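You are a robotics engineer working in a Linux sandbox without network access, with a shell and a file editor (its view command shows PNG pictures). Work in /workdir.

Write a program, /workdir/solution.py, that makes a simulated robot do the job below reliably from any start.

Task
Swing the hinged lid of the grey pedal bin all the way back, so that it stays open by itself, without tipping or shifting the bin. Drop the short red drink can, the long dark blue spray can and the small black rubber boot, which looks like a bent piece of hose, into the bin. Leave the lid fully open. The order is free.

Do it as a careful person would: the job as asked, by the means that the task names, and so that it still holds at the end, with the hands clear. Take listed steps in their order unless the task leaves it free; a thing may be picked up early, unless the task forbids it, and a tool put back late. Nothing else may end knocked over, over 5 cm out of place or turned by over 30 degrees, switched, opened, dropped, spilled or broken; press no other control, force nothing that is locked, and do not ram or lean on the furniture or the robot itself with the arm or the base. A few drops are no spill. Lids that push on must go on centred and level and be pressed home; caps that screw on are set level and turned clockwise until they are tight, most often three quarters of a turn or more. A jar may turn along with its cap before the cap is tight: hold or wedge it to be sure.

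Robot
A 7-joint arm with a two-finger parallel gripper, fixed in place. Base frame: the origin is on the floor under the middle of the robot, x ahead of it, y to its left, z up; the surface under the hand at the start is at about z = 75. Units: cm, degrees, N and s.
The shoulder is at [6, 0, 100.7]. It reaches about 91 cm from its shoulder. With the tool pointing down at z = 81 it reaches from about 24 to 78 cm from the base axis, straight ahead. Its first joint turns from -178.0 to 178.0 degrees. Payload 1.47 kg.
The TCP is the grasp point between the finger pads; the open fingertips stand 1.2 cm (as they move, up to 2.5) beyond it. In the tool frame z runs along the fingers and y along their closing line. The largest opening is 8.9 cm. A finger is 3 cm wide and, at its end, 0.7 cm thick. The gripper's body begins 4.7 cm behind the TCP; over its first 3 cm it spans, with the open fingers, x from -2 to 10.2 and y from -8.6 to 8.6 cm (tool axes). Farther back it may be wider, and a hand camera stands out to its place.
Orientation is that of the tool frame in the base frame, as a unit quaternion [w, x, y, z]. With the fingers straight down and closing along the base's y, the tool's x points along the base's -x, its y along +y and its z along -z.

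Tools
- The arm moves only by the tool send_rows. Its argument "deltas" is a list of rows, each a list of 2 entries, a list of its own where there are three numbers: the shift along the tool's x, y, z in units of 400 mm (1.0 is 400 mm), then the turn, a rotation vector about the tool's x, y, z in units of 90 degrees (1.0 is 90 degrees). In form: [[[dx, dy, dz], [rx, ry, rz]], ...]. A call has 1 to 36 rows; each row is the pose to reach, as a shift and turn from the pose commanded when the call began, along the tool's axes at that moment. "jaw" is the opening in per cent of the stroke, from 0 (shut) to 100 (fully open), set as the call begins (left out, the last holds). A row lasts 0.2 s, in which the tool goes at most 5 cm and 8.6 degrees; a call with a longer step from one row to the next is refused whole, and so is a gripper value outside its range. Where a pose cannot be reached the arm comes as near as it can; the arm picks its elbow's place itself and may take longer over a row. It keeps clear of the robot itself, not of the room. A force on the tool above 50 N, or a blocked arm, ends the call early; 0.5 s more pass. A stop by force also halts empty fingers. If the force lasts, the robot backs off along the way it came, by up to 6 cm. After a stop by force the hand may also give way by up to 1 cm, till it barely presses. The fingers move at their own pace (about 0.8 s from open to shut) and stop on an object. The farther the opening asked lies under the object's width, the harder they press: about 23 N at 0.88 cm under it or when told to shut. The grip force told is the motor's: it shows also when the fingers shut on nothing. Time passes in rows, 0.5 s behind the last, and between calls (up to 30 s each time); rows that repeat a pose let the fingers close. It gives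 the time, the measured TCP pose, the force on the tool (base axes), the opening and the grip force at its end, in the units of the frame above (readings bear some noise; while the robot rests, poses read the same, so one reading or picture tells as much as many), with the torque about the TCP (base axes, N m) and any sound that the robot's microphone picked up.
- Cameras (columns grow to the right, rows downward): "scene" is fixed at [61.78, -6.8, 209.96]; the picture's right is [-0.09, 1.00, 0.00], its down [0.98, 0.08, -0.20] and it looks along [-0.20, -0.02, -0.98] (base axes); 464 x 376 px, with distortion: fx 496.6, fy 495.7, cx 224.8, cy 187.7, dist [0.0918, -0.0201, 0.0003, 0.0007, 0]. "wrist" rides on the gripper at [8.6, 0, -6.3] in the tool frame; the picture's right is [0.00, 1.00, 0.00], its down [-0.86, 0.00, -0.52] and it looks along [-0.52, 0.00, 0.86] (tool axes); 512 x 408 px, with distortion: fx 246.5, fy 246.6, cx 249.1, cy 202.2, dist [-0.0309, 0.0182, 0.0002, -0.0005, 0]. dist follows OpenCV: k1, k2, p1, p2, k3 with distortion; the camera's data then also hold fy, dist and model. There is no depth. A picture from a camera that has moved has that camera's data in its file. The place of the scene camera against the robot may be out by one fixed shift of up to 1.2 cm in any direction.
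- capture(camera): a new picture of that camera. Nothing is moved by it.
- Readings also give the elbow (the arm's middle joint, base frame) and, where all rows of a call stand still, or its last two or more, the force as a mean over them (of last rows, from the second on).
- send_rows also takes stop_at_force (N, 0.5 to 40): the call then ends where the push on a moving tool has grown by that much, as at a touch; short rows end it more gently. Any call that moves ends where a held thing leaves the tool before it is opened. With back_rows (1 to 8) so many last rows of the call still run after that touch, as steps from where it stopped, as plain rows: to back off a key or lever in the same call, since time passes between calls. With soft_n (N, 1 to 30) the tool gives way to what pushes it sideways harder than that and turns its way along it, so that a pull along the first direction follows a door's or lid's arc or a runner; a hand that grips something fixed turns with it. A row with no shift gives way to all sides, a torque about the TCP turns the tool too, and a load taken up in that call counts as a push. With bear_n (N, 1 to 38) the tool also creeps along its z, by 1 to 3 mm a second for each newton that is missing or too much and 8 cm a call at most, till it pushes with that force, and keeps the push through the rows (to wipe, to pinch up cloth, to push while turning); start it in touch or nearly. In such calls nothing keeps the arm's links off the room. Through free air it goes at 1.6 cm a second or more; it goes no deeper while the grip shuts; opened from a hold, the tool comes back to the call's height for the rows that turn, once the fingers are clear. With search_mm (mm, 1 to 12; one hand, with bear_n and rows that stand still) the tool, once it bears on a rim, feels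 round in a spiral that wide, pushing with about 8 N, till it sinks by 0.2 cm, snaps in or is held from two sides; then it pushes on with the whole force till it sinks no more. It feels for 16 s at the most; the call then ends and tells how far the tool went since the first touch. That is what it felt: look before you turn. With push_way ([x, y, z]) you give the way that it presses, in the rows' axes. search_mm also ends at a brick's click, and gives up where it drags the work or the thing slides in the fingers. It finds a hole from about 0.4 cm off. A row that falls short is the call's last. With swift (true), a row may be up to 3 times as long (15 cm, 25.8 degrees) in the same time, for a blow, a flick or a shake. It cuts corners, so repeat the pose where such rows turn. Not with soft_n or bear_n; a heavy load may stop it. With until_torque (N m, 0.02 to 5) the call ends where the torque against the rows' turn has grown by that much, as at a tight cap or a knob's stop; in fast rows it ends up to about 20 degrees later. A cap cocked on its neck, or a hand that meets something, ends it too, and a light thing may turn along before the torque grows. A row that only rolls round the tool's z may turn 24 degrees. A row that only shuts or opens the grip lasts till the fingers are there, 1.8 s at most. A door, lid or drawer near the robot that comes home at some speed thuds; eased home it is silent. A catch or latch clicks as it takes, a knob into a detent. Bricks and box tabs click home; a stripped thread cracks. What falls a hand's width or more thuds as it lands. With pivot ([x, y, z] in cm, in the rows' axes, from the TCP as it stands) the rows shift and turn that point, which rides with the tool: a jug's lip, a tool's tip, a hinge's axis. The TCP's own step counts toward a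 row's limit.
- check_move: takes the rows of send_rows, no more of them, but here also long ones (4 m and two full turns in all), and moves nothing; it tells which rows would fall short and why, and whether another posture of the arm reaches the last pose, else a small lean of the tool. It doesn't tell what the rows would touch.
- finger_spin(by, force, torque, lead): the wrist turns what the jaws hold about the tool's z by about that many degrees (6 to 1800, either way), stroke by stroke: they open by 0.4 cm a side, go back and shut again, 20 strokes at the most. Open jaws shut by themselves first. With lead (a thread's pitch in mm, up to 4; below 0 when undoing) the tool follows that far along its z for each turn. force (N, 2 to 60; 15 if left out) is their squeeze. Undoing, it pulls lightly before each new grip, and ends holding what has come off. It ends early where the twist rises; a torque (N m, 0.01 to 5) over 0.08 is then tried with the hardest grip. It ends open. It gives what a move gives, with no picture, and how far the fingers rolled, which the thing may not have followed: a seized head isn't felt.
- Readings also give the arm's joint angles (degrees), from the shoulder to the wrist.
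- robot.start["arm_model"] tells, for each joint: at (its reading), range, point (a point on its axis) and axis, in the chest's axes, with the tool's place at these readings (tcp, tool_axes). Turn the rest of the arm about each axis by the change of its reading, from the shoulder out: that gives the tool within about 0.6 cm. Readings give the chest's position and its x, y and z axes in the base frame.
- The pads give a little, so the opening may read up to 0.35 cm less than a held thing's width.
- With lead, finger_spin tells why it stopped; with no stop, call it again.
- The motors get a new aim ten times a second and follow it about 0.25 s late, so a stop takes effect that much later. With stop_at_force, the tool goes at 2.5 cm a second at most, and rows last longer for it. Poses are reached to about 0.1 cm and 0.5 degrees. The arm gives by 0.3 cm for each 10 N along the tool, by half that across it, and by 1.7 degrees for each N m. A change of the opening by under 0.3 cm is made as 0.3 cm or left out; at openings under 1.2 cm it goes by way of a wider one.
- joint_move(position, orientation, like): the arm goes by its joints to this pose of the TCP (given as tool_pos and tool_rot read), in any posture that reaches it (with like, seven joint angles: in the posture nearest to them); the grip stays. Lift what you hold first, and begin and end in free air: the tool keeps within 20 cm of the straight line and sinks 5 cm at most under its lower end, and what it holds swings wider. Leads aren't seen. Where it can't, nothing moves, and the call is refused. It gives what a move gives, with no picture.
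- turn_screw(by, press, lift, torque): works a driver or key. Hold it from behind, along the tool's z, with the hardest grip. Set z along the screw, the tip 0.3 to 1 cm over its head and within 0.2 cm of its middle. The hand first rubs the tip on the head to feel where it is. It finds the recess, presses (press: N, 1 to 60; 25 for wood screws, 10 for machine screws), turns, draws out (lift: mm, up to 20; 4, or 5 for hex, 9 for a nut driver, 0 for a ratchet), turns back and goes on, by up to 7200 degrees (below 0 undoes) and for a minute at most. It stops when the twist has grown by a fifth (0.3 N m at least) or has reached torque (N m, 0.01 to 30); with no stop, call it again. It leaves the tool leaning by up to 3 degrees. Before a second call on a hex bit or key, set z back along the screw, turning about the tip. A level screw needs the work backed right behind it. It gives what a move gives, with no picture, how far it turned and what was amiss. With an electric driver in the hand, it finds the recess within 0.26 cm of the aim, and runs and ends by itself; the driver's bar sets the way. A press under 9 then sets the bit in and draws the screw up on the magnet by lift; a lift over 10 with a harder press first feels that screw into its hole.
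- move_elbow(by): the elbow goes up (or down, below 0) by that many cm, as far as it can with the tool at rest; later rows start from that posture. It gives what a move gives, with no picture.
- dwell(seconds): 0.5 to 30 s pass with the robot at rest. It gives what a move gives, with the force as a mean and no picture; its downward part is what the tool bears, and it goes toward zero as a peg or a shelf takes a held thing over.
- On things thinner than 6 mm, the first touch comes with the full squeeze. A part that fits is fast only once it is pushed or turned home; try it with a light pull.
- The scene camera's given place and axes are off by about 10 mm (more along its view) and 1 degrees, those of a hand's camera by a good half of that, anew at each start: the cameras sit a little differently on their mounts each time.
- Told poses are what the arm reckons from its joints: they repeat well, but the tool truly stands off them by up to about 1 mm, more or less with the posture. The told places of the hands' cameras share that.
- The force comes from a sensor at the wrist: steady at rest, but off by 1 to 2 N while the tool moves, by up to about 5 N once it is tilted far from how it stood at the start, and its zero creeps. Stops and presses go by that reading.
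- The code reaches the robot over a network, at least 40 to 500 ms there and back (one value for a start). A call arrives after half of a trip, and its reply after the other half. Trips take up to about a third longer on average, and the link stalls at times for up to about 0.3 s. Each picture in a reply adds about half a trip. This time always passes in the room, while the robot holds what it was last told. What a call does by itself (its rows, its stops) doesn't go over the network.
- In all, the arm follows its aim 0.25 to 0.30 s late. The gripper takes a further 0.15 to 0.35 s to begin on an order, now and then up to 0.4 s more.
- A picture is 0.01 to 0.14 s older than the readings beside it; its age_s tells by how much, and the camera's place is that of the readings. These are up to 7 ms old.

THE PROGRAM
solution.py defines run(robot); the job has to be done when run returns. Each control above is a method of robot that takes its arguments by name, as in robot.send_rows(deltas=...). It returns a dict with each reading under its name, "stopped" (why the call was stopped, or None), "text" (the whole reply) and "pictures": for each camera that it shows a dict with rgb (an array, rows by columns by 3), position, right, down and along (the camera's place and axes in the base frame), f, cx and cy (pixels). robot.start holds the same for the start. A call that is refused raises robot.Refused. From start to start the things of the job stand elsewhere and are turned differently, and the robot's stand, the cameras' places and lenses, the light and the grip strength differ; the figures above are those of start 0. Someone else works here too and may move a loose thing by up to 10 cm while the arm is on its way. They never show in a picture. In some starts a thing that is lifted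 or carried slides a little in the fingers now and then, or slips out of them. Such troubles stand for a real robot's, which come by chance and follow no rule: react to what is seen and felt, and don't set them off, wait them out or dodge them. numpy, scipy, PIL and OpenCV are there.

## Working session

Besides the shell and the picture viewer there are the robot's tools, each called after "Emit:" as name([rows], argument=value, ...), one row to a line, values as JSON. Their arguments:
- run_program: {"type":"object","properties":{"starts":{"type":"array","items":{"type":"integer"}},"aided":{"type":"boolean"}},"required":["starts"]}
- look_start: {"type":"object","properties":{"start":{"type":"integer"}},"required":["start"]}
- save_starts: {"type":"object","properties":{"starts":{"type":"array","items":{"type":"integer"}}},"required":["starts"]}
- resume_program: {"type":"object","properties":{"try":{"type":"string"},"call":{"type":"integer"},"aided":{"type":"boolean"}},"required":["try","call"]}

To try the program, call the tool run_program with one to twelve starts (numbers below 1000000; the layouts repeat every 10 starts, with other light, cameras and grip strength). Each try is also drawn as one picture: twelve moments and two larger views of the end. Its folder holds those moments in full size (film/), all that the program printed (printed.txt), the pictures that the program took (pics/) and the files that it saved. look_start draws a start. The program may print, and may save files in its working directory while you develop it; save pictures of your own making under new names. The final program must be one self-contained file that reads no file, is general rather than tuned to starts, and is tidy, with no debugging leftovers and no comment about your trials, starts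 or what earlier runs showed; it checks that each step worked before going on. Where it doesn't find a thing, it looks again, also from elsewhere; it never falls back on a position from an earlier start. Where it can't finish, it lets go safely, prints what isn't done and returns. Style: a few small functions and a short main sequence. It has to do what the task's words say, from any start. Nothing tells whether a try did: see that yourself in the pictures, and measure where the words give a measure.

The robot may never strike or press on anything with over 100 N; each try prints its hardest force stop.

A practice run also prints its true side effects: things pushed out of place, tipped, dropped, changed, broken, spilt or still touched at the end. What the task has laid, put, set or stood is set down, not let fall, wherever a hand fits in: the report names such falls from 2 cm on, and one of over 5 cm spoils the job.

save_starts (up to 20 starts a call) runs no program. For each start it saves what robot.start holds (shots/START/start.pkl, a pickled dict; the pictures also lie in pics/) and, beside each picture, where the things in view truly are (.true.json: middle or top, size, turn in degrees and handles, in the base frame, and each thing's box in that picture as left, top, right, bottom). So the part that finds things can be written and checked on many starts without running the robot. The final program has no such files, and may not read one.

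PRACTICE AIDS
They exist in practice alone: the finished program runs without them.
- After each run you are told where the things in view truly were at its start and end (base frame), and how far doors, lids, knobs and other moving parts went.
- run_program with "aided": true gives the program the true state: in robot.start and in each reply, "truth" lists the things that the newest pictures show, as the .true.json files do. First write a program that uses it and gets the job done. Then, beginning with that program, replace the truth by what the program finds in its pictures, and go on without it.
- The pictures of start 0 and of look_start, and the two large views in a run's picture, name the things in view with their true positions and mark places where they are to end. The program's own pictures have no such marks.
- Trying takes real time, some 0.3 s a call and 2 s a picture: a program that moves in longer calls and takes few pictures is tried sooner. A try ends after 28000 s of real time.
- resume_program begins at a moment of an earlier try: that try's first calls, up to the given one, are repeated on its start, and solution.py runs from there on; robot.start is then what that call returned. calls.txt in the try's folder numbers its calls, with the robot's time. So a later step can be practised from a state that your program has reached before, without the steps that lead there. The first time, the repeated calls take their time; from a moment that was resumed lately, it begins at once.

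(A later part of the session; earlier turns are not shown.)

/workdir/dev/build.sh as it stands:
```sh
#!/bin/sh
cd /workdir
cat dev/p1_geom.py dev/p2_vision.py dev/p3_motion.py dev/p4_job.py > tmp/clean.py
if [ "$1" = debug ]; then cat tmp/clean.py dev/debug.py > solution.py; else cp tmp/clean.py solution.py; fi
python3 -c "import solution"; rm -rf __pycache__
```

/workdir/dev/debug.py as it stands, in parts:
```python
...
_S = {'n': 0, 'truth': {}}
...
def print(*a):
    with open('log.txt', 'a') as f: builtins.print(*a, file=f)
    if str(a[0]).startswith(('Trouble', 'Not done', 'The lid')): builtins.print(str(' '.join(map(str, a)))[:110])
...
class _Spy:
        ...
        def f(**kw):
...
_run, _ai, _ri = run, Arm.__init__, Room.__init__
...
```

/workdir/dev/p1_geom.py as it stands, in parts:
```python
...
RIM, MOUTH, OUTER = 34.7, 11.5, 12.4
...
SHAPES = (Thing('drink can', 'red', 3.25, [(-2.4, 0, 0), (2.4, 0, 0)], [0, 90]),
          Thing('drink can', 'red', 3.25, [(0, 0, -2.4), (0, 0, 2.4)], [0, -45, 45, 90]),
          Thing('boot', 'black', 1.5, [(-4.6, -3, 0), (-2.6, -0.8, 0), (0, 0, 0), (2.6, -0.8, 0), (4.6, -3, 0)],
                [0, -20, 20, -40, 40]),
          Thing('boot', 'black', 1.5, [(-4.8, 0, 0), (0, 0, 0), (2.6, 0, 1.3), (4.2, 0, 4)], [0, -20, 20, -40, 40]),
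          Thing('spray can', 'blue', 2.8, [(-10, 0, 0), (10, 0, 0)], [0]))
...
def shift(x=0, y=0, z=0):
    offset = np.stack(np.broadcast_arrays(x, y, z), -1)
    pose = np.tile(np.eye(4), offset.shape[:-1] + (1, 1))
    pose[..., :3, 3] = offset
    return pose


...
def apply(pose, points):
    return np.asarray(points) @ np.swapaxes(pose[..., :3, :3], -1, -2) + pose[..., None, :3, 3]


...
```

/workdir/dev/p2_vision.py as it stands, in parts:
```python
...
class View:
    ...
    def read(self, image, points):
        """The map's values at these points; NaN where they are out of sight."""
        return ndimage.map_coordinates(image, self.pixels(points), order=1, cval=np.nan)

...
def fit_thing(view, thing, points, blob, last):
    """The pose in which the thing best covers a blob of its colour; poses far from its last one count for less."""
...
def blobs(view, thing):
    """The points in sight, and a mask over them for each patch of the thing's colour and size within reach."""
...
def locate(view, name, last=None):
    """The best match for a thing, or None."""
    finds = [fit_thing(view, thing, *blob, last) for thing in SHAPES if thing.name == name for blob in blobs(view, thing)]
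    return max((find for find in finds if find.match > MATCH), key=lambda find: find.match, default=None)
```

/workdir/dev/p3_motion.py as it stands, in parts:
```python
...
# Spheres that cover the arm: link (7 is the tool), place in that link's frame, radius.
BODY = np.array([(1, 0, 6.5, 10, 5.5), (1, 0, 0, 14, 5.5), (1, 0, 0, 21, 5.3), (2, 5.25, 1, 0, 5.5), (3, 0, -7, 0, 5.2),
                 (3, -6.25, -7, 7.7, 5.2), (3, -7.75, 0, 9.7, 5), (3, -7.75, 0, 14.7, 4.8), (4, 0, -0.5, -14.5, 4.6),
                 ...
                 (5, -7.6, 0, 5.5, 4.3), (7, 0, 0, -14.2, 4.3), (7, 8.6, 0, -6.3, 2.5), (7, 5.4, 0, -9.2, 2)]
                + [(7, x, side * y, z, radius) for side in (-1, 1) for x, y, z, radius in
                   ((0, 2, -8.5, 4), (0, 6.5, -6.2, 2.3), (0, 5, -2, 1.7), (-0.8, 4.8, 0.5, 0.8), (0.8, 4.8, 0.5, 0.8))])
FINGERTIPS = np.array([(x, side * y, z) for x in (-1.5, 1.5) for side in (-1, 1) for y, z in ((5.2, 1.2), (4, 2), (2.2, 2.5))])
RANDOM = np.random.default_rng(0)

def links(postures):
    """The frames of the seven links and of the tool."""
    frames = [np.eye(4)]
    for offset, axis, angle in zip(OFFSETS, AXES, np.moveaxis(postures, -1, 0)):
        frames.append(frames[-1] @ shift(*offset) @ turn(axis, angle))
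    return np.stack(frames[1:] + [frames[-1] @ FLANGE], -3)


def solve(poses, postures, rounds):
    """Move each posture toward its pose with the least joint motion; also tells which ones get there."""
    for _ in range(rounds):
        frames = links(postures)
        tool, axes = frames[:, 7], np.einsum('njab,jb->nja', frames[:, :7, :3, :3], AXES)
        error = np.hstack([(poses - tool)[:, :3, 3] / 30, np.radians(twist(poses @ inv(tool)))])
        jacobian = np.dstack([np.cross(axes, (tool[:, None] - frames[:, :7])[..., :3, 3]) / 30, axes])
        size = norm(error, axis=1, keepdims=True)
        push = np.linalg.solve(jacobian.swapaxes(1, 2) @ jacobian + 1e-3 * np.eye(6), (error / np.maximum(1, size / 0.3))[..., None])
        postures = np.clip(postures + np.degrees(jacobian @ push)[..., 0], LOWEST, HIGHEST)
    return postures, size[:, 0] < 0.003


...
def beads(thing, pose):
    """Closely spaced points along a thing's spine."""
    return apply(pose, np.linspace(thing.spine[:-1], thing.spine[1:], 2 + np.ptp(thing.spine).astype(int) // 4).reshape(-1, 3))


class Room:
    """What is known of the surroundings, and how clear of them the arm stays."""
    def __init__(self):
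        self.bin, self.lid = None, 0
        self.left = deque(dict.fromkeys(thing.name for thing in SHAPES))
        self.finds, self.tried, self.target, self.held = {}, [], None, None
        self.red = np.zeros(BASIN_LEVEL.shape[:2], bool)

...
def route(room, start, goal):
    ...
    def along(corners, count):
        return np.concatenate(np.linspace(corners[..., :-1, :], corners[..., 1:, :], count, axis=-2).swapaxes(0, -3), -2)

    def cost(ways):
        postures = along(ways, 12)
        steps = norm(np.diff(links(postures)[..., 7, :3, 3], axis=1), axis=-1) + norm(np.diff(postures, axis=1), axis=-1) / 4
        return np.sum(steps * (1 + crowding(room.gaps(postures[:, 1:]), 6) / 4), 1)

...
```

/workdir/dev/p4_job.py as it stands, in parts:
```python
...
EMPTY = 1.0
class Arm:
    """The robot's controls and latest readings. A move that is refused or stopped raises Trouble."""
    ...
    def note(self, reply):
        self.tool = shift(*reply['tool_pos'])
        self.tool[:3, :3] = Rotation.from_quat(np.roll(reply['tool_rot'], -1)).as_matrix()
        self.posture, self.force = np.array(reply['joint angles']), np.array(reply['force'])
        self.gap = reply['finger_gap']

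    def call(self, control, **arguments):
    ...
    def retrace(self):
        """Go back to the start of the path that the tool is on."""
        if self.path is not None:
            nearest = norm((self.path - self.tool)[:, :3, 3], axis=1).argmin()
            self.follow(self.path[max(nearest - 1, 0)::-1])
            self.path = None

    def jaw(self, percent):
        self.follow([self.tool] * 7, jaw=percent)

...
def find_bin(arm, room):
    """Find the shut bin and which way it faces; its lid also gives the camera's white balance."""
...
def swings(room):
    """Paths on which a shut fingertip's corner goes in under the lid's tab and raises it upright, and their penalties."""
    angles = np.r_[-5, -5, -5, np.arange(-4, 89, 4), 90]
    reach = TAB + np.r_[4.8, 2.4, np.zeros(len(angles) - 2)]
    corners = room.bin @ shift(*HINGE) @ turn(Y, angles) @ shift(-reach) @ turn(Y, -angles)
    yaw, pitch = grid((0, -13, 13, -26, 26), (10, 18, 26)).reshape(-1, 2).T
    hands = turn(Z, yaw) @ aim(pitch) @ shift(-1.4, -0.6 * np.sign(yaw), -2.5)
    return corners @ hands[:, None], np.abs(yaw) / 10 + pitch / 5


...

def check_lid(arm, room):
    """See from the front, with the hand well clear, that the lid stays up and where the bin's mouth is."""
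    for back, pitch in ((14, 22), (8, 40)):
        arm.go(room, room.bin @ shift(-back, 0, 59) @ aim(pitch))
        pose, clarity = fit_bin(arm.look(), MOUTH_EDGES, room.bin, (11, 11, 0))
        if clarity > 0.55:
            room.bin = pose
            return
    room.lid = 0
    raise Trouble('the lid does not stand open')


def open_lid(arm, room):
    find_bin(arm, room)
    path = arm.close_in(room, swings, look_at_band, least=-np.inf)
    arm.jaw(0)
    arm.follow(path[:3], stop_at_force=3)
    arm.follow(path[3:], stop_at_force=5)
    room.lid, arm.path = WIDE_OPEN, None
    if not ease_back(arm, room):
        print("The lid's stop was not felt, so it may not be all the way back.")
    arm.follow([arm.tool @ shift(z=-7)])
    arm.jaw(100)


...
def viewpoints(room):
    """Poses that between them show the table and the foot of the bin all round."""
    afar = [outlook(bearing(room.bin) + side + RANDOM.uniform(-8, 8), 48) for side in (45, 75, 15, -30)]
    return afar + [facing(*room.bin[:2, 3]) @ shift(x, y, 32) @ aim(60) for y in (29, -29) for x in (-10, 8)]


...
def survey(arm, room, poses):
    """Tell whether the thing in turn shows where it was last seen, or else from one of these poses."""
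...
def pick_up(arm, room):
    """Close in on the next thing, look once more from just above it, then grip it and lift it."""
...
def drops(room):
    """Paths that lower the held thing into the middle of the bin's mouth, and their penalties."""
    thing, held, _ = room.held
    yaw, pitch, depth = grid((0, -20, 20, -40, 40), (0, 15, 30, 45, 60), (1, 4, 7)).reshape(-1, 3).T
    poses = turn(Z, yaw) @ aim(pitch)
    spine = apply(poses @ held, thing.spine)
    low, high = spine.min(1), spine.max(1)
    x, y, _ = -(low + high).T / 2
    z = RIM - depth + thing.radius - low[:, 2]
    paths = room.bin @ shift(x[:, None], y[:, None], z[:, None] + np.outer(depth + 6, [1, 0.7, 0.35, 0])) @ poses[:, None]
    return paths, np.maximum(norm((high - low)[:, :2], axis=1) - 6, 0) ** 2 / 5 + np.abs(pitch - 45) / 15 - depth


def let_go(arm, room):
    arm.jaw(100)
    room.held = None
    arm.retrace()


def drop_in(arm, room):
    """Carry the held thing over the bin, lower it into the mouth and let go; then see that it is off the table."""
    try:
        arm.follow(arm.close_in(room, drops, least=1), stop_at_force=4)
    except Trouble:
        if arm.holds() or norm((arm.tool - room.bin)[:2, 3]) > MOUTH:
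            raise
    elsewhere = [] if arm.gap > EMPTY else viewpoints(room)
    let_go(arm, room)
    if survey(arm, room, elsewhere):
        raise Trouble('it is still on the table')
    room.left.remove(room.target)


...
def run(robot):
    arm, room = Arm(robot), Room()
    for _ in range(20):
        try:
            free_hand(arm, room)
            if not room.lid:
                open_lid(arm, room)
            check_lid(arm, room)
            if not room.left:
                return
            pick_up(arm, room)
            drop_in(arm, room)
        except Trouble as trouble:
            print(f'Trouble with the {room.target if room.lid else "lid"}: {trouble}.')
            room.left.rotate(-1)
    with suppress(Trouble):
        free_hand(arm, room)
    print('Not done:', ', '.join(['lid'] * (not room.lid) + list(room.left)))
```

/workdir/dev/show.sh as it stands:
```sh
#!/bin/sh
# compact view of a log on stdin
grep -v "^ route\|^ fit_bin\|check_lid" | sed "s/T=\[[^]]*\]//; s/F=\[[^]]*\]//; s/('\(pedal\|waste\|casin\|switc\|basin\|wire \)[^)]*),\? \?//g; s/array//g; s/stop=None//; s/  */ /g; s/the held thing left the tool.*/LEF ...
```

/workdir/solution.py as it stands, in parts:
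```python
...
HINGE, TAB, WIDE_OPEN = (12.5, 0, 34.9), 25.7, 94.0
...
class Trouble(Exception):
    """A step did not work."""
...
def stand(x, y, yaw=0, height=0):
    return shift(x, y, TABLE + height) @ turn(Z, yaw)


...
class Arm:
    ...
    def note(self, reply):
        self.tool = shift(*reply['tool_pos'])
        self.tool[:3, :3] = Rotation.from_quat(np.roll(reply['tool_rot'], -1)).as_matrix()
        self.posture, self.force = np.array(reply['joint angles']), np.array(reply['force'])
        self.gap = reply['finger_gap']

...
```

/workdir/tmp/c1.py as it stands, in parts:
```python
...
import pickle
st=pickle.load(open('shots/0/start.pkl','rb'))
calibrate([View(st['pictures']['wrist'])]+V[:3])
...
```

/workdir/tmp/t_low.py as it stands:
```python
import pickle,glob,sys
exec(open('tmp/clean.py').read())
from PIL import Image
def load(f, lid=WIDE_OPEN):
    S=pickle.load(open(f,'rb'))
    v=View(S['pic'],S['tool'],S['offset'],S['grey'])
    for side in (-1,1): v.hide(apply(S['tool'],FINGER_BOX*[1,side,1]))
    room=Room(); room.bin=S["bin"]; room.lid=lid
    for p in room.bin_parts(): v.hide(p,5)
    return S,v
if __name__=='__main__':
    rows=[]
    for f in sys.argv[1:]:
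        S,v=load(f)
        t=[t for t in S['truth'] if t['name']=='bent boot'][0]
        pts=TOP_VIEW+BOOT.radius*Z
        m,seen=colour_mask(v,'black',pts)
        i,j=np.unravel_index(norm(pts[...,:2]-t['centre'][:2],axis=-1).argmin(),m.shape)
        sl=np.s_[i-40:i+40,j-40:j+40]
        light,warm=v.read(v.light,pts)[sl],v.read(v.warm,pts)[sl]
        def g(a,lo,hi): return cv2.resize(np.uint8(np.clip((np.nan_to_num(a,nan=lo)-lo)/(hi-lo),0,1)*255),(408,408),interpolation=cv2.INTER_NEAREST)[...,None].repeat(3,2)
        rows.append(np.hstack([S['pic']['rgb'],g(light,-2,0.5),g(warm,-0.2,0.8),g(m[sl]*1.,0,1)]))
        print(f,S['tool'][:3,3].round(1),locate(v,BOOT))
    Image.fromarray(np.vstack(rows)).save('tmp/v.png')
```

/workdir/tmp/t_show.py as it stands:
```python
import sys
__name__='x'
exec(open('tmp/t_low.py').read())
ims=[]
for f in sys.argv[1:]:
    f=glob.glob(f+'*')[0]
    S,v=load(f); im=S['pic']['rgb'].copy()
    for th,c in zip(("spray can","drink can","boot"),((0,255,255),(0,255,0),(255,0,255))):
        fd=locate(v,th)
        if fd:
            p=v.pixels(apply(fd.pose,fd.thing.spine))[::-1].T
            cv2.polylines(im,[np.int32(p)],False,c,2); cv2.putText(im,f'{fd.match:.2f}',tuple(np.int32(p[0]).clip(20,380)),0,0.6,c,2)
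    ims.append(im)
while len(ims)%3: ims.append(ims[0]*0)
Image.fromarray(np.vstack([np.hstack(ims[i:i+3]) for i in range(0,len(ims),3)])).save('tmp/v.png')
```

```bash
cd /workdir && python3 - <<'EOF'
import pickle
d=pickle.load(open('shots/0/start.pkl','rb')); print(list(d)); print(repr(d.get('text'))[:200])
def sub(p,*pairs):
    s=open(p).read()
    for a,b in pairs:
        assert s.count(a)==1,(p,a,s.count(a))
        s=s.replace(a,b)
    open(p,'w').write(s)
sub('dev/p2_vision.py',
("""    finds = [fit_thing(view, thing, *blob, last) for thing in SHAPES if thing.name == name for blob in blobs(view, thing)]
""","""    shapes = [thing for thing in SHAPES if thing.name == name]
    finds = [fit_thing(view, thing, *blob, last) for thing in shapes for blob in blobs(view, thing)]
"""))
sub('dev/p3_motion.py',
("""                + [(7, x, side * y, z, radius) for side in (-1, 1) for x, y, z, radius in
                   ((0, 2, -8.5, 4), (0, 6.5, -6.2, 2.3), (0, 5, -2, 1.7), (-0.8, 4.8, 0.5, 0.8), (0.8, 4.8, 0.5, 0.8))])
FINGERTIPS = np.array([(x, side * y, z) for x in (-1.5, 1.5) for side in (-1, 1) for y, z in ((5.2, 1.2), (4, 2), (2.2, 2.5))])
""","""                + [(7, x, side * y, z, radius) for side in (-1, 1) for x, y, z, radius in HALF_HAND])
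FINGERTIPS = np.array([(x, side * y, z) for x in (-1.5, 1.5) for side in (-1, 1)
                       for y, z in ((5.2, 1.2), (4, 2), (2.2, 2.5))])
"""),
("BODY = np.array([(1, 0, 6.5","HALF_HAND = ((0, 2, -8.5, 4), (0, 6.5, -6.2, 2.3), (0, 5, -2, 1.7), (-0.8, 4.8, 0.5, 0.8), (0.8, 4.8, 0.5, 0.8))\nBODY = np.array([(1, 0, 6.5"),
("""        push = np.linalg.solve(jacobian.swapaxes(1, 2) @ jacobian + 1e-3 * np.eye(6), (error / np.maximum(1, size / 0.3))[..., None])
""","""        step = error / np.maximum(1, size / 0.3)
        push = np.linalg.solve(jacobian.swapaxes(1, 2) @ jacobian + 1e-3 * np.eye(6), step[..., None])
"""),
("""    return apply(pose, np.linspace(thing.spine[:-1], thing.spine[1:], 2 + np.ptp(thing.spine).astype(int) // 4).reshape(-1, 3))
""","""    count = 2 + int(np.ptp(thing.spine)) // 4
    return apply(pose, np.linspace(thing.spine[:-1], thing.spine[1:], count).reshape(-1, 3))
"""),
("""        return np.concatenate(np.linspace(corners[..., :-1, :], corners[..., 1:, :], count, axis=-2).swapaxes(0, -3), -2)
""","""        legs = np.linspace(corners[..., :-1, :], corners[..., 1:, :], count, axis=-2)
        return np.concatenate(legs.swapaxes(0, -3), -2)
"""),
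("""        steps = norm(np.diff(links(postures)[..., 7, :3, 3], axis=1), axis=-1) + norm(np.diff(postures, axis=1), axis=-1) / 4
""","""        places = links(postures)[..., 7, :3, 3]
        steps = norm(np.diff(places, axis=1), axis=-1) + norm(np.diff(postures, axis=1), axis=-1) / 4
"""))
sub('dev/p4_job.py',
("Paths on which a shut fingertip's corner goes in under the lid's tab and raises it upright, and their penalties.",
 "Paths on which a shut fingertip goes in under the lid's tab and raises it upright, and their penalties."),
("""    z = RIM - depth + thing.radius - low[:, 2]
    paths = room.bin @ shift(x[:, None], y[:, None], z[:, None] + np.outer(depth + 6, [1, 0.7, 0.35, 0])) @ poses[:, None]
    return paths, np.maximum(norm((high - low)[:, :2], axis=1) - 6, 0) ** 2 / 5 + np.abs(pitch - 45) / 15 - depth
""","""    ends = room.bin @ shift(x, y, RIM - depth + thing.radius - low[:, 2]) @ poses
    paths = shift(z=np.outer(depth + 6, [1, 0.7, 0.35, 0])) @ ends[:, None]
    return paths, np.maximum(norm((high - low)[:, :2], axis=1) - 6, 0) ** 2 / 5 + np.abs(pitch - 45) / 15 - depth
"""),
("        self.gap = reply['finger_gap']\n","        self.gap, self.thud = reply['finger_gap'], 'thud' in reply['text']\n"),
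("""def let_go(arm, room):
    arm.jaw(100)
    room.held = None
    arm.retrace()
""",'''def let_go(arm, room):
    """Open the hand and withdraw it; tell whether something was heard to land."""
    arm.jaw(100)
    room.held, landed = None, arm.thud
    arm.retrace()
    return landed
'''),
("""    elsewhere = [] if arm.gap > EMPTY else viewpoints(room)
    let_go(arm, room)
    if survey(arm, room, elsewhere):
""","""    landed = let_go(arm, room)
    if survey(arm, room, [] if landed else viewpoints(room)):
"""))
s=open('dev/p1_geom.py').read().rstrip()+'\n\n\n'; open('dev/p1_geom.py','w').write(s)
for p in ('dev/p2_vision.py','dev/p3_motion.py','dev/p4_job.py'):
    s=open(p).read().strip()+('\n' if 'p4' in p else '\n\n\n'); open(p,'w').write(s)
EOF
dev/build.sh; awk 'length>120{print FILENAME":"FNR": "$0}' solution.py; python3 -m pyflakes solution.py; python3 -m pycodestyle --max-line-length=120 solution.py | head; dev/build.sh debug
```

```text
['stopped', 'text', 'clock', 'tool_pos', 'tool_rot', 'force', 'ft_torque', 'finger_gap', 'grasp_force', 'joint angles', 'elbow', 'chest position', 'chest axes', 'pictures', 'arm_model']
'clock: 0.0\ntool_pos: [43.01, -5.49, 122.98]\ntool_rot: [0.001, 0.001, 1.0, 0.0]\nforce: [0.0, 0.0, 0.0]\nft_torque: [0.0, 0.0, 0.0]\nfinger_gap: 8.89\ngrasp_force: 0.0\njoint angles: [95.7, -44.4, -
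python3.13: No module named pyflakes
python3.13: No module named pycodestyle
```

Emit:
run_program(starts=[34,50,51,52,53,54,55,56,57,58,59,64], aided=true)

```text
start 34: the program ran to its end; ended at 241 s after 122 calls; force stops 0; side effects: none; picture: runs/015_start34/film.png
truly, at the start (base frame, cm): pedal bin lid middle [28.2, -56.5, 111.3], turned to -0.0 degrees (shut 0.0, open 94.0); drink can middle [44.8, -25.6, 78.2], turned -111.0 degrees; bent boot middle [63.1, -20.9, 76.4], turned 111.0 degrees; spray can middle [58.1, -57.2, 77.8], turned 136.0 degrees
truly, at the end (base frame, cm): pedal bin lid middle [38.7, -67.0, 122.4], turned to 94.0 degrees (shut 0.0, open 94.0); drink can middle [26.7, -63.3, 80.5], turned -70.0 degrees; waste bin top [28.3, -56.6, 77.4], turned -135.0 degrees; bent boot middle [23.2, -59.9, 78.8], turned 49.0 degrees; spray can middle [30.4, -55.3, 80.2], turned 117.0 degrees
truly, parts that move: pedal bin lid turns from 0 (shut) to 94 (open) degrees: -0 at the start, -0 to 94 on the way, 94 at the end; pedal turns from 0 (shut) to 6 (open) degrees: -0 at the start, -0 to -0 on the way, -0 at the end

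start 50: the program ran to its end; ended at 224 s after 109 calls; force stops 0; side effects: none; picture: runs/015_start50/film.png
truly, at the start (base frame, cm): pedal bin lid middle [59.9, -25.0, 111.3], turned to -0.0 degrees (shut 0.0, open 94.0); drink can middle [41.4, 12.1, 78.2], turned 74.0 degrees; bent boot middle [53.3, 11.2, 76.4], turned 128.0 degrees; spray can middle [65.7, 19.2, 77.8], turned 73.0 degrees
truly, at the end (base frame, cm): pedal bin lid middle [74.8, -25.0, 122.4], turned to 94.0 degrees (shut 0.0, open 94.0); drink can middle [58.2, -17.5, 80.6], turned 108.0 degrees; bent boot middle [53.7, -29.6, 78.8], turned 91.0 degrees; spray can middle [59.5, -23.5, 82.0], turned -162.0 degrees
truly, parts that move: pedal bin lid turns from 0 (shut) to 94 (open) degrees: -0 at the start, -0 to 94 on the way, 94 at the end; pedal turns from 0 (shut) to 6 (open) degrees: -0 at the start, -0 to -0 on the way, -0 at the end

start 51: the program ran to its end; ended at 254 s after 115 calls; force stops 0; side effects: none; picture: runs/015_start51/film.png
truly, at the start (base frame, cm): pedal bin lid middle [59.9, -15.0, 111.3], turned to -0.0 degrees (shut 0.0, open 94.0); drink can middle [59.8, 30.4, 78.2], turned 129.0 degrees; bent boot middle [44.6, 29.9, 76.4], turned -68.0 degrees; spray can middle [58.9, 6.2, 77.8], turned 16.0 degrees
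truly, at the end (base frame, cm): pedal bin lid middle [74.8, -15.0, 122.4], turned to 94.0 degrees (shut 0.0, open 94.0); drink can middle [64.9, -20.1, 80.6], turned 143.0 degrees; waste bin top [60.0, -15.0, 77.4], turned -90.0 degrees; bent boot middle [52.2, -18.8, 78.8], turned 102.0 degrees; spray can middle [57.3, -14.1, 87.7], turned -137.0 degrees
truly, parts that move: pedal bin lid turns from 0 (shut) to 94 (open) degrees: -0 at the start, -0 to 94 on the way, 94 at the end; pedal turns from 0 (shut) to 6 (open) degrees: -0 at the start, -0 to -0 on the way, -0 at the end

start 52: the program ran to its end; ended at 288 s after 149 calls; force stops 0; side effects: none; picture: runs/015_start52/film.png
truly, at the start (base frame, cm): pedal bin lid middle [59.9, -20.0, 111.3], turned to -0.0 degrees (shut 0.0, open 94.0); drink can middle [45.4, 18.0, 78.2], turned 58.0 degrees; bent boot middle [61.2, 28.7, 76.4], turned 95.0 degrees; spray can middle [71.3, 0.0, 77.8], turned 164.0 degrees
truly, at the end (base frame, cm): pedal bin lid middle [74.8, -20.0, 122.4], turned to 94.0 degrees (shut 0.0, open 94.0); drink can middle [67.1, -15.7, 80.7], turned 103.0 degrees; waste bin top [60.0, -20.0, 77.4], turned -90.0 degrees; bent boot middle [63.8, -19.0, 80.1], turned 123.0 degrees; spray can middle [58.8, -21.2, 87.7], turned -12.0 degrees
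truly, parts that move: pedal bin lid turns from 0 (shut) to 94 (open) degrees: -0 at the start, -0 to 94 on the way, 94 at the end; pedal turns from 0 (shut) to 6 (open) degrees: -0 at the start, -0 to -0 on the way, -0 at the end
Trouble with the drink can: the held thing left the tool; the commanded pose is now the measured one.
Trouble with the boot: the held thing left the tool; the commanded pose is now the measured one.

start 53: the program ran to its end; ended at 209 s after 108 calls; force stops 0; side effects: none; picture: runs/015_start53/film.png
truly, at the start (base frame, cm): pedal bin lid middle [54.9, -25.0, 111.3], turned to -0.0 degrees (shut 0.0, open 94.0); drink can middle [46.9, 4.8, 78.2], turned -8.0 degrees; bent boot middle [42.6, 25.6, 76.4], turned 153.0 degrees; spray can middle [71.0, 5.7, 77.8], turned 178.0 degrees
truly, at the end (base frame, cm): pedal bin lid middle [69.8, -25.0, 122.4], turned to 94.0 degrees (shut 0.0, open 94.0); drink can middle [52.9, -22.5, 80.7], turned -58.0 degrees; bent boot middle [63.0, -28.2, 80.1], turned 81.0 degrees; spray can middle [54.2, -30.1, 93.4], turned 111.0 degrees
truly, parts that move: pedal bin lid turns from 0 (shut) to 94 (open) degrees: -0 at the start, -0 to 94 on the way, 94 at the end; pedal turns from 0 (shut) to 6 (open) degrees: -0 at the start, -0 to -0 on the way, -0 at the end

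start 54: the program ran to its end; ended at 375 s after 174 calls; force stops 0; side effects: none; picture: runs/015_start54/film.png
truly, at the start (base frame, cm): pedal bin lid middle [28.2, -56.5, 111.3], turned to -0.0 degrees (shut 0.0, open 94.0); drink can middle [44.8, -25.6, 78.2], turned -111.0 degrees; bent boot middle [63.1, -20.9, 76.4], turned 111.0 degrees; spray can middle [58.1, -57.2, 77.8], turned 136.0 degrees
truly, at the end (base frame, cm): pedal bin lid middle [38.7, -67.0, 122.4], turned to 94.0 degrees (shut 0.0, open 94.0); drink can middle [21.8, -60.9, 80.6], turned -58.0 degrees; waste bin top [28.3, -56.6, 77.4], turned -135.0 degrees; bent boot middle [28.6, -62.5, 78.9], turned -72.0 degrees; spray can middle [30.3, -55.3, 81.2], turned 120.0 degrees
truly, parts that move: pedal bin lid turns from 0 (shut) to 94 (open) degrees: -0 at the start, -0 to 94 on the way, 94 at the end; pedal turns from 0 (shut) to 6 (open) degrees: -0 at the start, -0 to -0 on the way, -0 at the end
Trouble with the boot: stopped in row 5: the held thing left the tool; the commanded pose is now the measured 
Trouble with the spray can: it has moved.
Trouble with the spray can: the held thing left the tool; the commanded pose is now the measured one.

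start 55: the program ran to its end; ended at 220 s after 112 calls; force stops 0; side effects: none; picture: runs/015_start55/film.png
truly, at the start (base frame, cm): pedal bin lid middle [59.9, -20.0, 111.3], turned to -0.0 degrees (shut 0.0, open 94.0); drink can middle [46.0, 0.1, 78.2], turned -178.0 degrees; bent boot middle [52.1, 44.3, 76.4], turned 113.0 degrees; spray can middle [64.9, 22.6, 77.8], turned -72.0 degrees
truly, at the end (base frame, cm): pedal bin lid middle [74.8, -20.0, 122.4], turned to 94.0 degrees (shut 0.0, open 94.0); drink can middle [62.2, -27.4, 80.6], turned -168.0 degrees; bent boot middle [61.4, -15.0, 78.8], turned -69.0 degrees; spray can middle [60.3, -21.7, 81.3], turned -169.0 degrees
truly, parts that move: pedal bin lid turns from 0 (shut) to 94 (open) degrees: -0 at the start, -0 to 94 on the way, 94 at the end; pedal turns from 0 (shut) to 6 (open) degrees: -0 at the start, -0 to -0 on the way, -0 at the end

start 56: the program ran to its end; ended at 266 s after 115 calls; force stops 0; side effects: none; picture: runs/015_start56/film.png
truly, at the start (base frame, cm): pedal bin lid middle [59.9, -15.0, 111.3], turned to -0.0 degrees (shut 0.0, open 94.0); drink can middle [57.4, 13.2, 78.2], turned 36.0 degrees; bent boot middle [65.5, 41.4, 76.4], turned -178.0 degrees; spray can middle [80.0, 10.3, 77.8], turned -148.0 degrees
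truly, at the end (base frame, cm): pedal bin lid middle [74.8, -15.0, 122.4], turned to 94.0 degrees (shut 0.0, open 94.0); drink can middle [67.5, -17.0, 80.5], turned -18.0 degrees; bent boot middle [56.2, -9.8, 78.8], turned -113.0 degrees; spray can middle [63.3, -17.1, 87.6], turned 166.0 degrees
truly, parts that move: pedal bin lid turns from 0 (shut) to 94 (open) degrees: -0 at the start, -0 to 94 on the way, 94 at the end; pedal turns from 0 (shut) to 6 (open) degrees: -0 at the start, -0 to -0 on the way, -0 at the end

start 57: the program ran to its end; ended at 217 s after 114 calls; force stops 0; side effects: none; picture: runs/015_start57/film.png
truly, at the start (base frame, cm): pedal bin lid middle [59.9, -20.0, 111.3], turned to -0.0 degrees (shut 0.0, open 94.0); drink can middle [71.6, 2.0, 78.2], turned 78.0 degrees; bent boot middle [45.4, 28.5, 76.4], turned -83.0 degrees; spray can middle [59.1, 15.6, 77.8], turned -169.0 degrees
truly, at the end (base frame, cm): pedal bin lid middle [74.8, -20.0, 122.4], turned to 94.0 degrees (shut 0.0, open 94.0); drink can middle [65.6, -14.7, 80.6], turned 44.0 degrees; waste bin top [60.0, -20.0, 77.4], turned -90.0 degrees; bent boot middle [54.9, -24.7, 80.0], turned 163.0 degrees; spray can middle [60.4, -19.5, 80.2], turned -57.0 degrees
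truly, parts that move: pedal bin lid turns from 0 (shut) to 94 (open) degrees: -0 at the start, -0 to 94 on the way, 94 at the end; pedal turns from 0 (shut) to 6 (open) degrees: -0 at the start, -0 to -0 on the way, -0 at the end

start 58: the program ran to its end; ended at 205 s after 110 calls; force stops 0; side effects: none; picture: runs/015_start58/film.png
truly, at the start (base frame, cm): pedal bin lid middle [56.5, 21.1, 111.3], turned to -0.0 degrees (shut 0.0, open 94.0); drink can middle [31.1, 23.6, 78.2], turned -104.0 degrees; bent boot middle [18.6, 38.2, 76.4], turned -72.0 degrees; spray can middle [25.7, 54.7, 77.8], turned -52.0 degrees
truly, at the end (base frame, cm): pedal bin lid middle [67.0, 31.7, 122.4], turned to 94.0 degrees (shut 0.0, open 94.0); drink can middle [57.1, 14.1, 80.6], turned -105.0 degrees; waste bin top [56.6, 21.2, 77.4], turned -45.0 degrees; bent boot middle [55.1, 20.6, 80.1], turned 51.0 degrees; spray can middle [57.0, 25.6, 85.9], turned 173.0 degrees
truly, parts that move: pedal bin lid turns from 0 (shut) to 94 (open) degrees: -0 at the start, -0 to 94 on the way, 94 at the end; pedal turns from 0 (shut) to 6 (open) degrees: -0 at the start, -0 to -0 on the way, -0 at the end

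start 59: the program ran to its end; ended at 328 s after 152 calls; force stops 0; side effects: none; picture: runs/015_start59/film.png
truly, at the start (base frame, cm): pedal bin lid middle [60.0, 24.7, 111.3], turned to -0.0 degrees (shut 0.0, open 94.0); drink can middle [44.8, 38.0, 78.2], turned 71.0 degrees; bent boot middle [27.9, 55.7, 76.4], turned -82.0 degrees; spray can middle [62.2, 51.9, 77.8], turned 41.0 degrees
truly, at the end (base frame, cm): pedal bin lid middle [70.6, 35.2, 122.4], turned to 94.0 degrees (shut 0.0, open 94.0); drink can middle [65.7, 29.9, 80.6], turned 39.0 degrees; bent boot middle [64.8, 23.2, 78.8], turned 174.0 degrees; spray can middle [58.9, 24.5, 84.3], turned 50.0 degrees
truly, parts that move: pedal bin lid turns from 0 (shut) to 94 (open) degrees: -0 at the start, -0 to 94 on the way, 94 at the end; pedal turns from 0 (shut) to 6 (open) degrees: -0 at the start, -0 to -0 on the way, -0 at the end
Trouble with the boot: stopped in row 5: the held thing left the tool; the commanded pose is now the measured 
Trouble with the spray can: stopped in row 5: the held thing left the tool; the commanded pose is now the meas

start 64: the program ran to its end; ended at 260 s after 120 calls; force stops 0; side effects: none; picture: runs/015_start64/film.png
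truly, at the start (base frame, cm): pedal bin lid middle [28.2, -56.5, 111.3], turned to -0.0 degrees (shut 0.0, open 94.0); drink can middle [44.8, -25.6, 78.2], turned -111.0 degrees; bent boot middle [63.1, -20.9, 76.4], turned 111.0 degrees; spray can middle [58.1, -57.2, 77.8], turned 136.0 degrees
truly, at the end (base frame, cm): pedal bin lid middle [38.7, -67.0, 122.4], turned to 94.0 degrees (shut 0.0, open 94.0); drink can middle [34.5, -60.4, 80.6], turned -119.0 degrees; bent boot middle [24.3, -55.1, 78.8], turned 38.0 degrees; spray can middle [32.8, -56.5, 89.0], turned 177.0 degrees
truly, parts that move: pedal bin lid turns from 0 (shut) to 94 (open) degrees: -0 at the start, -0 to 94 on the way, 94 at the end; pedal turns from 0 (shut) to 6 (open) degrees: -0 at the start, -0 to -0 on the way, -0 at the end
```

```bash
cd /workdir && python3 - <<'EOF'
def sub(p,*pairs):
    s=open(p).read()
    for a,b in pairs:
        assert s.count(a)==1,(p,a,s.count(a))
        s=s.replace(a,b)
    open(p,'w').write(s)
sub('dev/p4_job.py',
('''def check_lid(arm, room):
    """See from the front, with the hand well clear, that the lid stays up and where the bin's mouth is."""
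''','''def lid_stands_open(arm, room):
    """See from the front, with the hand well clear, whether the lid stays up, and where the bin's mouth is."""
    room.lid = WIDE_OPEN
'''),
('''            room.bin = pose
            return
    room.lid = 0
    raise Trouble('the lid does not stand open')
''','''            room.bin = pose
            return True
    room.lid = 0
    return False
'''),
('''def open_lid(arm, room):
    find_bin(arm, room)
''','''def open_lid(arm, room):
    """Lift the lid by its tab, swing it upright and ease it onto its stop."""
    room.target = 'lid'
    find_bin(arm, room)
'''),
('''            if not room.lid:
                open_lid(arm, room)
            check_lid(arm, room)
            if not room.left:
                return
            pick_up(arm, room)
            drop_in(arm, room)
        except Trouble as trouble:
            print(f'Trouble with the {room.target if room.lid else "lid"}: {trouble}.')
''','''            if room.bin is None or not lid_stands_open(arm, room):
                open_lid(arm, room)
            elif room.left:
                pick_up(arm, room)
                drop_in(arm, room)
            else:
                return
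        except Trouble as trouble:
            print(f'Trouble with the {room.target}: {trouble}.')
'''))
sub('dev/p3_motion.py',("self.finds, self.tried, self.target, self.held = {}, [], None, None","self.finds, self.tried, self.target, self.held = {}, [], 'lid', None"))
EOF
sed -i 's/check_lid/lid_stands_open/' dev/show.sh
dev/build.sh debug
cat >> solution.py <<'EOF'
def _run(robot):
    arm, room = Arm(robot), Room()
    find_bin(arm, room)
    c = []; f = fit_bin
    def g(*a):
        r = f(*a); c.append(round(float(r[1]), 2)); return r
    globals()['fit_bin'] = g
    builtins.print('open?', lid_stands_open(arm, room), c)
EOF
grep -n "" runs/014_start34/calls.txt | sed -n '88,112p' | cut -c1-110; python3 -c "
import pickle; S=pickle.load(open('runs/014_start34/snap_19_wrist_look_at_table.pkl','rb')); print(S['grey'],S['offset'],S['bin'][:3,3])"
```

```text
88:88 161.9 s joint_move
89:89 164.0 s send_rows
90:90 166.1 s send_rows
91:91 169.1 s send_rows
92:92 171.0 s joint_move
93:93 171.1 s capture
94:94 172.6 s joint_move
95:95 174.1 s joint_move
96:96 174.3 s capture
97:97 176.9 s joint_move
98:98 178.6 s joint_move
99:99 180.1 s joint_move
100:100 180.3 s capture
101:101 184.7 s send_rows
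102:102 184.8 s capture
103:103 188.5 s send_rows
104:104 191.2 s send_rows
105:105 193.7 s send_rows
106:106 197.2 s joint_move
107:107 198.5 s joint_move
108:108 199.8 s joint_move
109:109 201.2 s joint_move
110:110 208.2 s send_rows
111:111 210.9 s send_rows
112:112 212.9 s send_rows
[5.1646767 5.131279  5.0984898] [0.07777778 0.11111111 0.03333333] [ 28.49156652 -56.65957351  75.        ]
```

Emit:
run_program(starts=[60,61,68,69], aided=true)

```text
start 60: the program ran to its end; ended at 12 s after 10 calls; force stops 0; side effects: waste bin lid was not taken as far as it goes; picture: runs/016_start60/film.png
truly, at the start (base frame, cm): pedal bin lid middle [59.9, -25.0, 111.3], turned to -0.0 degrees (shut 0.0, open 94.0); drink can middle [41.4, 12.1, 78.2], turned 74.0 degrees; bent boot middle [53.3, 11.2, 76.4], turned 128.0 degrees; spray can middle [65.7, 19.2, 77.8], turned 73.0 degrees
truly, at the end (base frame, cm): pedal bin lid middle [59.9, -25.0, 111.3], turned to -0.0 degrees (shut 0.0, open 94.0); drink can middle [41.4, 12.1, 78.2], turned 74.0 degrees; bent boot middle [53.3, 11.2, 76.4], turned 128.0 degrees; spray can middle [65.7, 19.2, 77.8], turned 73.0 degrees
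truly, parts that move: pedal bin lid turns from 0 (shut) to 94 (open) degrees: -0 at the start, -0 to -0 on the way, -0 at the end
open? False [0.12, 0.14]

start 61: the program ran to its end; ended at 16 s after 10 calls; force stops 0; side effects: waste bin lid was not taken as far as it goes; picture: runs/016_start61/film.png
truly, at the start (base frame, cm): pedal bin lid middle [59.9, -15.0, 111.3], turned to -0.0 degrees (shut 0.0, open 94.0); drink can middle [59.8, 30.4, 78.2], turned 129.0 degrees; bent boot middle [44.6, 29.9, 76.4], turned -68.0 degrees; spray can middle [58.9, 6.2, 77.8], turned 16.0 degrees
truly, at the end (base frame, cm): pedal bin lid middle [59.9, -15.0, 111.3], turned to -0.0 degrees (shut 0.0, open 94.0); drink can middle [59.8, 30.4, 78.2], turned 129.0 degrees; bent boot middle [44.6, 29.9, 76.4], turned -68.0 degrees; spray can middle [58.9, 6.2, 77.8], turned 16.0 degrees
truly, parts that move: pedal bin lid turns from 0 (shut) to 94 (open) degrees: -0 at the start, -0 to -0 on the way, -0 at the end
open? False [0.11, 0.07]

start 68: the program ran to its end; ended at 17 s after 10 calls; force stops 0; side effects: waste bin lid was not taken as far as it goes; picture: runs/016_start68/film.png
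truly, at the start (base frame, cm): pedal bin lid middle [56.5, 21.1, 111.3], turned to -0.0 degrees (shut 0.0, open 94.0); drink can middle [31.1, 23.6, 78.2], turned -104.0 degrees; bent boot middle [18.6, 38.2, 76.4], turned -72.0 degrees; spray can middle [25.7, 54.7, 77.8], turned -52.0 degrees
truly, at the end (base frame, cm): pedal bin lid middle [56.5, 21.1, 111.3], turned to -0.0 degrees (shut 0.0, open 94.0); drink can middle [31.1, 23.6, 78.2], turned -104.0 degrees; bent boot middle [18.6, 38.2, 76.4], turned -72.0 degrees; spray can middle [25.7, 54.7, 77.8], turned -52.0 degrees
truly, parts that move: pedal bin lid turns from 0 (shut) to 94 (open) degrees: -0 at the start, -0 to -0 on the way, -0 at the end
open? False [0.07, 0.06]

start 69: the program ran to its end; ended at 14 s after 10 calls; force stops 0; side effects: waste bin lid was not taken as far as it goes; picture: runs/016_start69/film.png
truly, at the start (base frame, cm): pedal bin lid middle [60.0, 24.7, 111.3], turned to -0.0 degrees (shut 0.0, open 94.0); drink can middle [44.8, 38.0, 78.2], turned 71.0 degrees; bent boot middle [27.9, 55.7, 76.4], turned -82.0 degrees; spray can middle [62.2, 51.9, 77.8], turned 41.0 degrees
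truly, at the end (base frame, cm): pedal bin lid middle [60.0, 24.7, 111.3], turned to -0.0 degrees (shut 0.0, open 94.0); drink can middle [44.8, 38.0, 78.2], turned 71.0 degrees; bent boot middle [27.9, 55.7, 76.4], turned -82.0 degrees; spray can middle [62.2, 51.9, 77.8], turned 41.0 degrees
truly, parts that move: pedal bin lid turns from 0 (shut) to 94 (open) degrees: -0 at the start, -0 to -0 on the way, -0 at the end
open? False [0.12, 0.14]
```

```bash
cd /workdir && dev/build.sh debug && cat >> solution.py <<'EOF'
def _a(s, robot):
    _S.setdefault('arm', s); s.robot, s.path = robot, None; s.note(robot.start)
    s.offset, s.grey, s.first_views = np.array([0.078, 0.111, 0.033]), np.array([5.165, 5.131, 5.098]), [0, 0, 0]
def _r(s):
    _ri(s); _S['room'] = s; s.bin = stand(28.49, -56.66, -45); s.lid = WIDE_OPEN; s.left = deque(['boot'])
Arm.__init__, Room.__init__ = _a, _r
EOF
```

```text
(no output)
```

Emit:
resume_program(try="014_start34", call=112, aided=true)

```text
start 34: the program ran to its end; ended at 689 s after 282 calls; force stops 0; side effects: none; picture: runs/017_start34/film.png
truly, at the start (base frame, cm): pedal bin lid middle [28.2, -56.5, 111.3], turned to -0.0 degrees (shut 0.0, open 94.0); drink can middle [44.8, -25.6, 78.2], turned -111.0 degrees; bent boot middle [63.1, -20.9, 76.4], turned 111.0 degrees; spray can middle [58.1, -57.2, 77.8], turned 136.0 degrees
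truly, at the end (base frame, cm): pedal bin lid middle [38.7, -67.0, 122.4], turned to 94.0 degrees (shut 0.0, open 94.0); drink can middle [29.3, -64.1, 80.6], turned -83.0 degrees; bent boot middle [44.4, -62.5, 76.4], turned 170.0 degrees; spray can middle [29.7, -59.3, 87.3], turned 109.0 degrees
truly, parts that move: pedal bin lid turns from 0 (shut) to 94 (open) degrees: -0 at the start, -0 to 94 on the way, 94 at the end; pedal turns from 0 (shut) to 6 (open) degrees: -0 at the start, -0 to -0 on the way, -0 at the end
Trouble with the boot: the grip missed.
Trouble with the boot: the arm cannot get there freely.
Trouble with the boot: the arm cannot get there freely.
Trouble with the boot: the arm cannot get there freely.
Trouble with the boot: the arm cannot get there freely.
Trouble with the boot: the arm cannot get there freely.
Trouble with the boot: the arm cannot get there freely.
Trouble with the boot: the arm cannot get there freely.
Trouble with the boot: the arm cannot get there freely.
Trouble with the boot: the arm cannot get there freely.
Trouble with the boot: the arm cannot get there freely.
Trouble with the boot: the arm cannot get there freely.
Trouble with the boot: the arm cannot get there freely.
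Trouble with the boot: the arm cannot get there freely.
Trouble with the boot: the arm cannot get there freely.
Trouble with the boot: the arm cannot get there freely.
Trouble with the boot: no longer where it was seen.
Trouble with the boot: the arm cannot get there freely.
Trouble with the boot: the arm cannot get there freely.
Trouble with the boot: the arm cannot get there freely.
Not done: boot
```

```bash
cd /workdir && head -48 runs/017_start34/log.txt | dev/show.sh 190 | sed "s/('drink[^)]*), //; s/, ('spray.*//"; ls runs/017_start34 | head -16
```

```text
 send_ t=218.3 p=[ 29.4 -58.3 130.8] q=[ -8 -6 -61 117 -13 -24 7] gap=8.88 
 plan 0.0s (([ 18.59, -46.76, 134. ]), 'z', ([ 0.66, -0.66, -0.37]), 'x', ([ 0.26, -0.26, 0.93]), ([-16., -47., -43., 115., -14., 34., -18.]))
 joint t=219.9 p=[ 24.4 -55.2 132. ] q=[-13 -26 -52 116 -13 5 -6] dq=0.9 gap=8.88 
 joint t=221.3 p=[ 18.6 -46.7 134.1] q=[-16 -47 -43 115 -13 35 -18] dq=0.9 gap=8.88 
 plan 0.0s (([ 39.57, -12.99, 126. ]), 'z', ([ 0.62, -0.24, -0.74]), 'x', ([ 0.69, -0.27, 0.67]), ([ -2., -48., -10., 125., -16., 62., 13.]))
 joint t=224.0 p=[ 39.6 -13.1 126. ] q=[ -1 -48 -10 125 -16 62 13] dq=0.3 gap=8.88 
 cap 2 wrist look_at_table [('bent ', [46.1, -61.7, 76.4], 172.0, 169)
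 locate 0.3s ('boot', (([ 46.22, -59.87, 76.5 , 166.67]), 0.83, 'shape', 3))
 plan 0.8s (([ 48.93, -59.51, 78.64]), 'z', ([-0.28, -0.35, -0.89]), 'x', ([-0.85, -0.33, 0.4 ]), ([-23., 69., -58., 40., 27., 79., 103.]))
 joint t=228.4 p=[ 51.3 -26.7 113. ] q=[ -6 -4 -24 99 1 68 53] dq=2.1 gap=8.88 
 joint t=230.5 p=[ 53.7 -34.6 106.6] q=[ -4 19 -35 82 1 75 68] dq=0.8 gap=8.88 
 joint t=232.0 p=[ 55.6 -39.9 100.4] q=[ -3 43 -45 64 2 81 81] dq=0.5 gap=8.88 
 joint t=233.4 p=[ 52.5 -54.9 90.3] q=[-23 69 -56 40 24 79 104] dq=2.1 gap=8.88 
 cap 3 wrist look_at_table [('bent ', [46.1, -61.7, 76.4], 172.0, 169)
 locate 0.2s ('boot', (([ 45.37, -59.9 , 76.5 , 8.33]), 0.81, 'shape', 2))
 plan 0.8s (([ 48.47, -58.65, 78.26]), 'z', ([-0.38, -0.43, -0.82]), 'x', ([-0.54, -0.61, 0.57]), ([-19., 71., -56., 42., 17., 79., 85.]))
 joint t=235.8 p=[ 53.4 -53. 88.9] q=[-18 70 -56 43 16 78 84] dq=0.7 gap=8.88 
 cap 4 wrist look_at_table [('bent ', [46.1, -61.7, 76.4], 172.0, 169)
 locate 0.2s ('boot', (([ 45.35, -59.96, 76.5 , 6.67]), 0.81, 'shape', 2))
 plan 0.7s (([ 48.36, -58.26, 78.65]), 'z', ([-0.27, -0.53, -0.8 ]), 'x', ([-0.65, -0.51, 0.56]), ([ -1., 60., -61., 77., 16., 54., 90.]))
 joint t=238.7 p=[ 51.8 -51.3 89.1] q=[ -2 60 -60 76 15 54 90] dq=1.1 gap=8.88 
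 cap 5 wrist look_at_table [('bent ', [46.1, -61.7, 76.4], 172.0, 169)
 locate 0.2s ('boot', (([ 45.49, -59.72, 76.5 , 5. ]), 0.81, 'shape', 2))
 plan 0.7s (([ 48.54, -58.11, 78.65]), 'z', ([-0.29, -0.53, -0.8 ]), 'x', ([-0.66, -0.49, 0.56]), ([ -2., 61., -60., 74., 16., 57., 92.]))
 send_ t=243.6 p=[ 50.3 -54.9 83.4] q=[ -8 66 -57 73 17 50 92] gap=8.88 
 cap 6 wrist look_at_table [('bent ', [46.1, -61.7, 76.4], 172.0, 169)
 locate 0.2s ('boot', (([ 45.21, -59.81, 76.5 , 6.67]), 0.8, 'shape', 2))
 send_ t=247.3 p=[ 48.2 -58.2 78.7] q=[-14 71 -54 70 19 46 91] gap=8.88 
 send_ t=250.6 p=[ 48.2 -58.2 78.7] q=[-14 71 -54 70 19 46 91] gap=0.0 
 send_ t=253.7 p=[ 48.2 -58.2 78.7] q=[-14 71 -54 70 19 46 91] gap=8.88 
Trouble with the boot: the grip missed.
 send_ t=256.6 p=[ 52. -51.4 88.9] q=[ -3 60 -59 75 15 56 92] gap=8.88 
 send_ t=258.7 p=[ 52. -51.4 88.9] q=[ -3 60 -59 75 15 56 92] gap=8.88 
 plan 0.0s (([ 18.59, -46.76, 134. ]), 'z', ([ 0.66, -0.66, -0.37]), 'x', ([ 0.26, -0.26, 0.93]), ([-21., -44., -41., 116., -6., 34., -23.]))
 joint t=261.2 p=[ 52.9 -47.1 103.3] q=[ 4 34 -57 85 6 53 70] dq=1.0 gap=8.88 
 joint t=262.6 p=[ 50.8 -42.4 112.8] q=[ 11 9 -56 96 -1 50 48] dq=0.4 gap=8.88 
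 joint t=264.3 p=[ 29.8 -49. 128.9] q=[ -2 -26 -54 100 2 48 5] dq=1.1 gap=8.88 
 joint t=265.7 p=[ 18.6 -46.7 134. ] q=[-21 -44 -41 116 -6 34 -24] dq=0.3 gap=8.88 
calls.txt
film
film.png
log.txt
pics
printed.txt
snap_01_wrist_lid_stands_open.pkl
snap_02_wrist_look_at_table.pkl
snap_03_wrist_look_at_table.pkl
snap_04_wrist_look_at_table.pkl
snap_05_wrist_look_at_table.pkl
snap_06_wrist_look_at_table.pkl
snap_07_wrist_lid_stands_open.pkl
snap_08_wrist_look_at_table.pkl
snap_09_wrist_look_at_table.pkl
snap_10_wrist_lid_stands_open.pkl
```

```bash
cd /workdir && python3 tmp/t_show.py runs/017_start34/snap_02 runs/017_start34/snap_06 runs/017_start34/snap_09; python3 - <<'EOF'
import pickle
for n in ('06_wrist_look_at_table','09_wrist_look_at_table'):
    S=pickle.load(open(f'/workdir/runs/017_start34/snap_{n}.pkl','rb')); print([t for t in S['truth'] if 'boot' in t['name']])
EOF
```

```text
[{'name': 'bent boot', 'centre': [46.1, -61.7, 76.4], 'size': [10.5, 5.9, 3.2], 'yaw': 172.0, 'tilt': 169, 'foot_top_z': [74.0, 78.7]}]
[{'name': 'bent boot', 'centre': [44.4, -62.5, 76.4], 'size': [10.5, 5.9, 3.2], 'yaw': 170.0, 'tilt': 169, 'foot_top_z': [74.0, 78.7]}]
```

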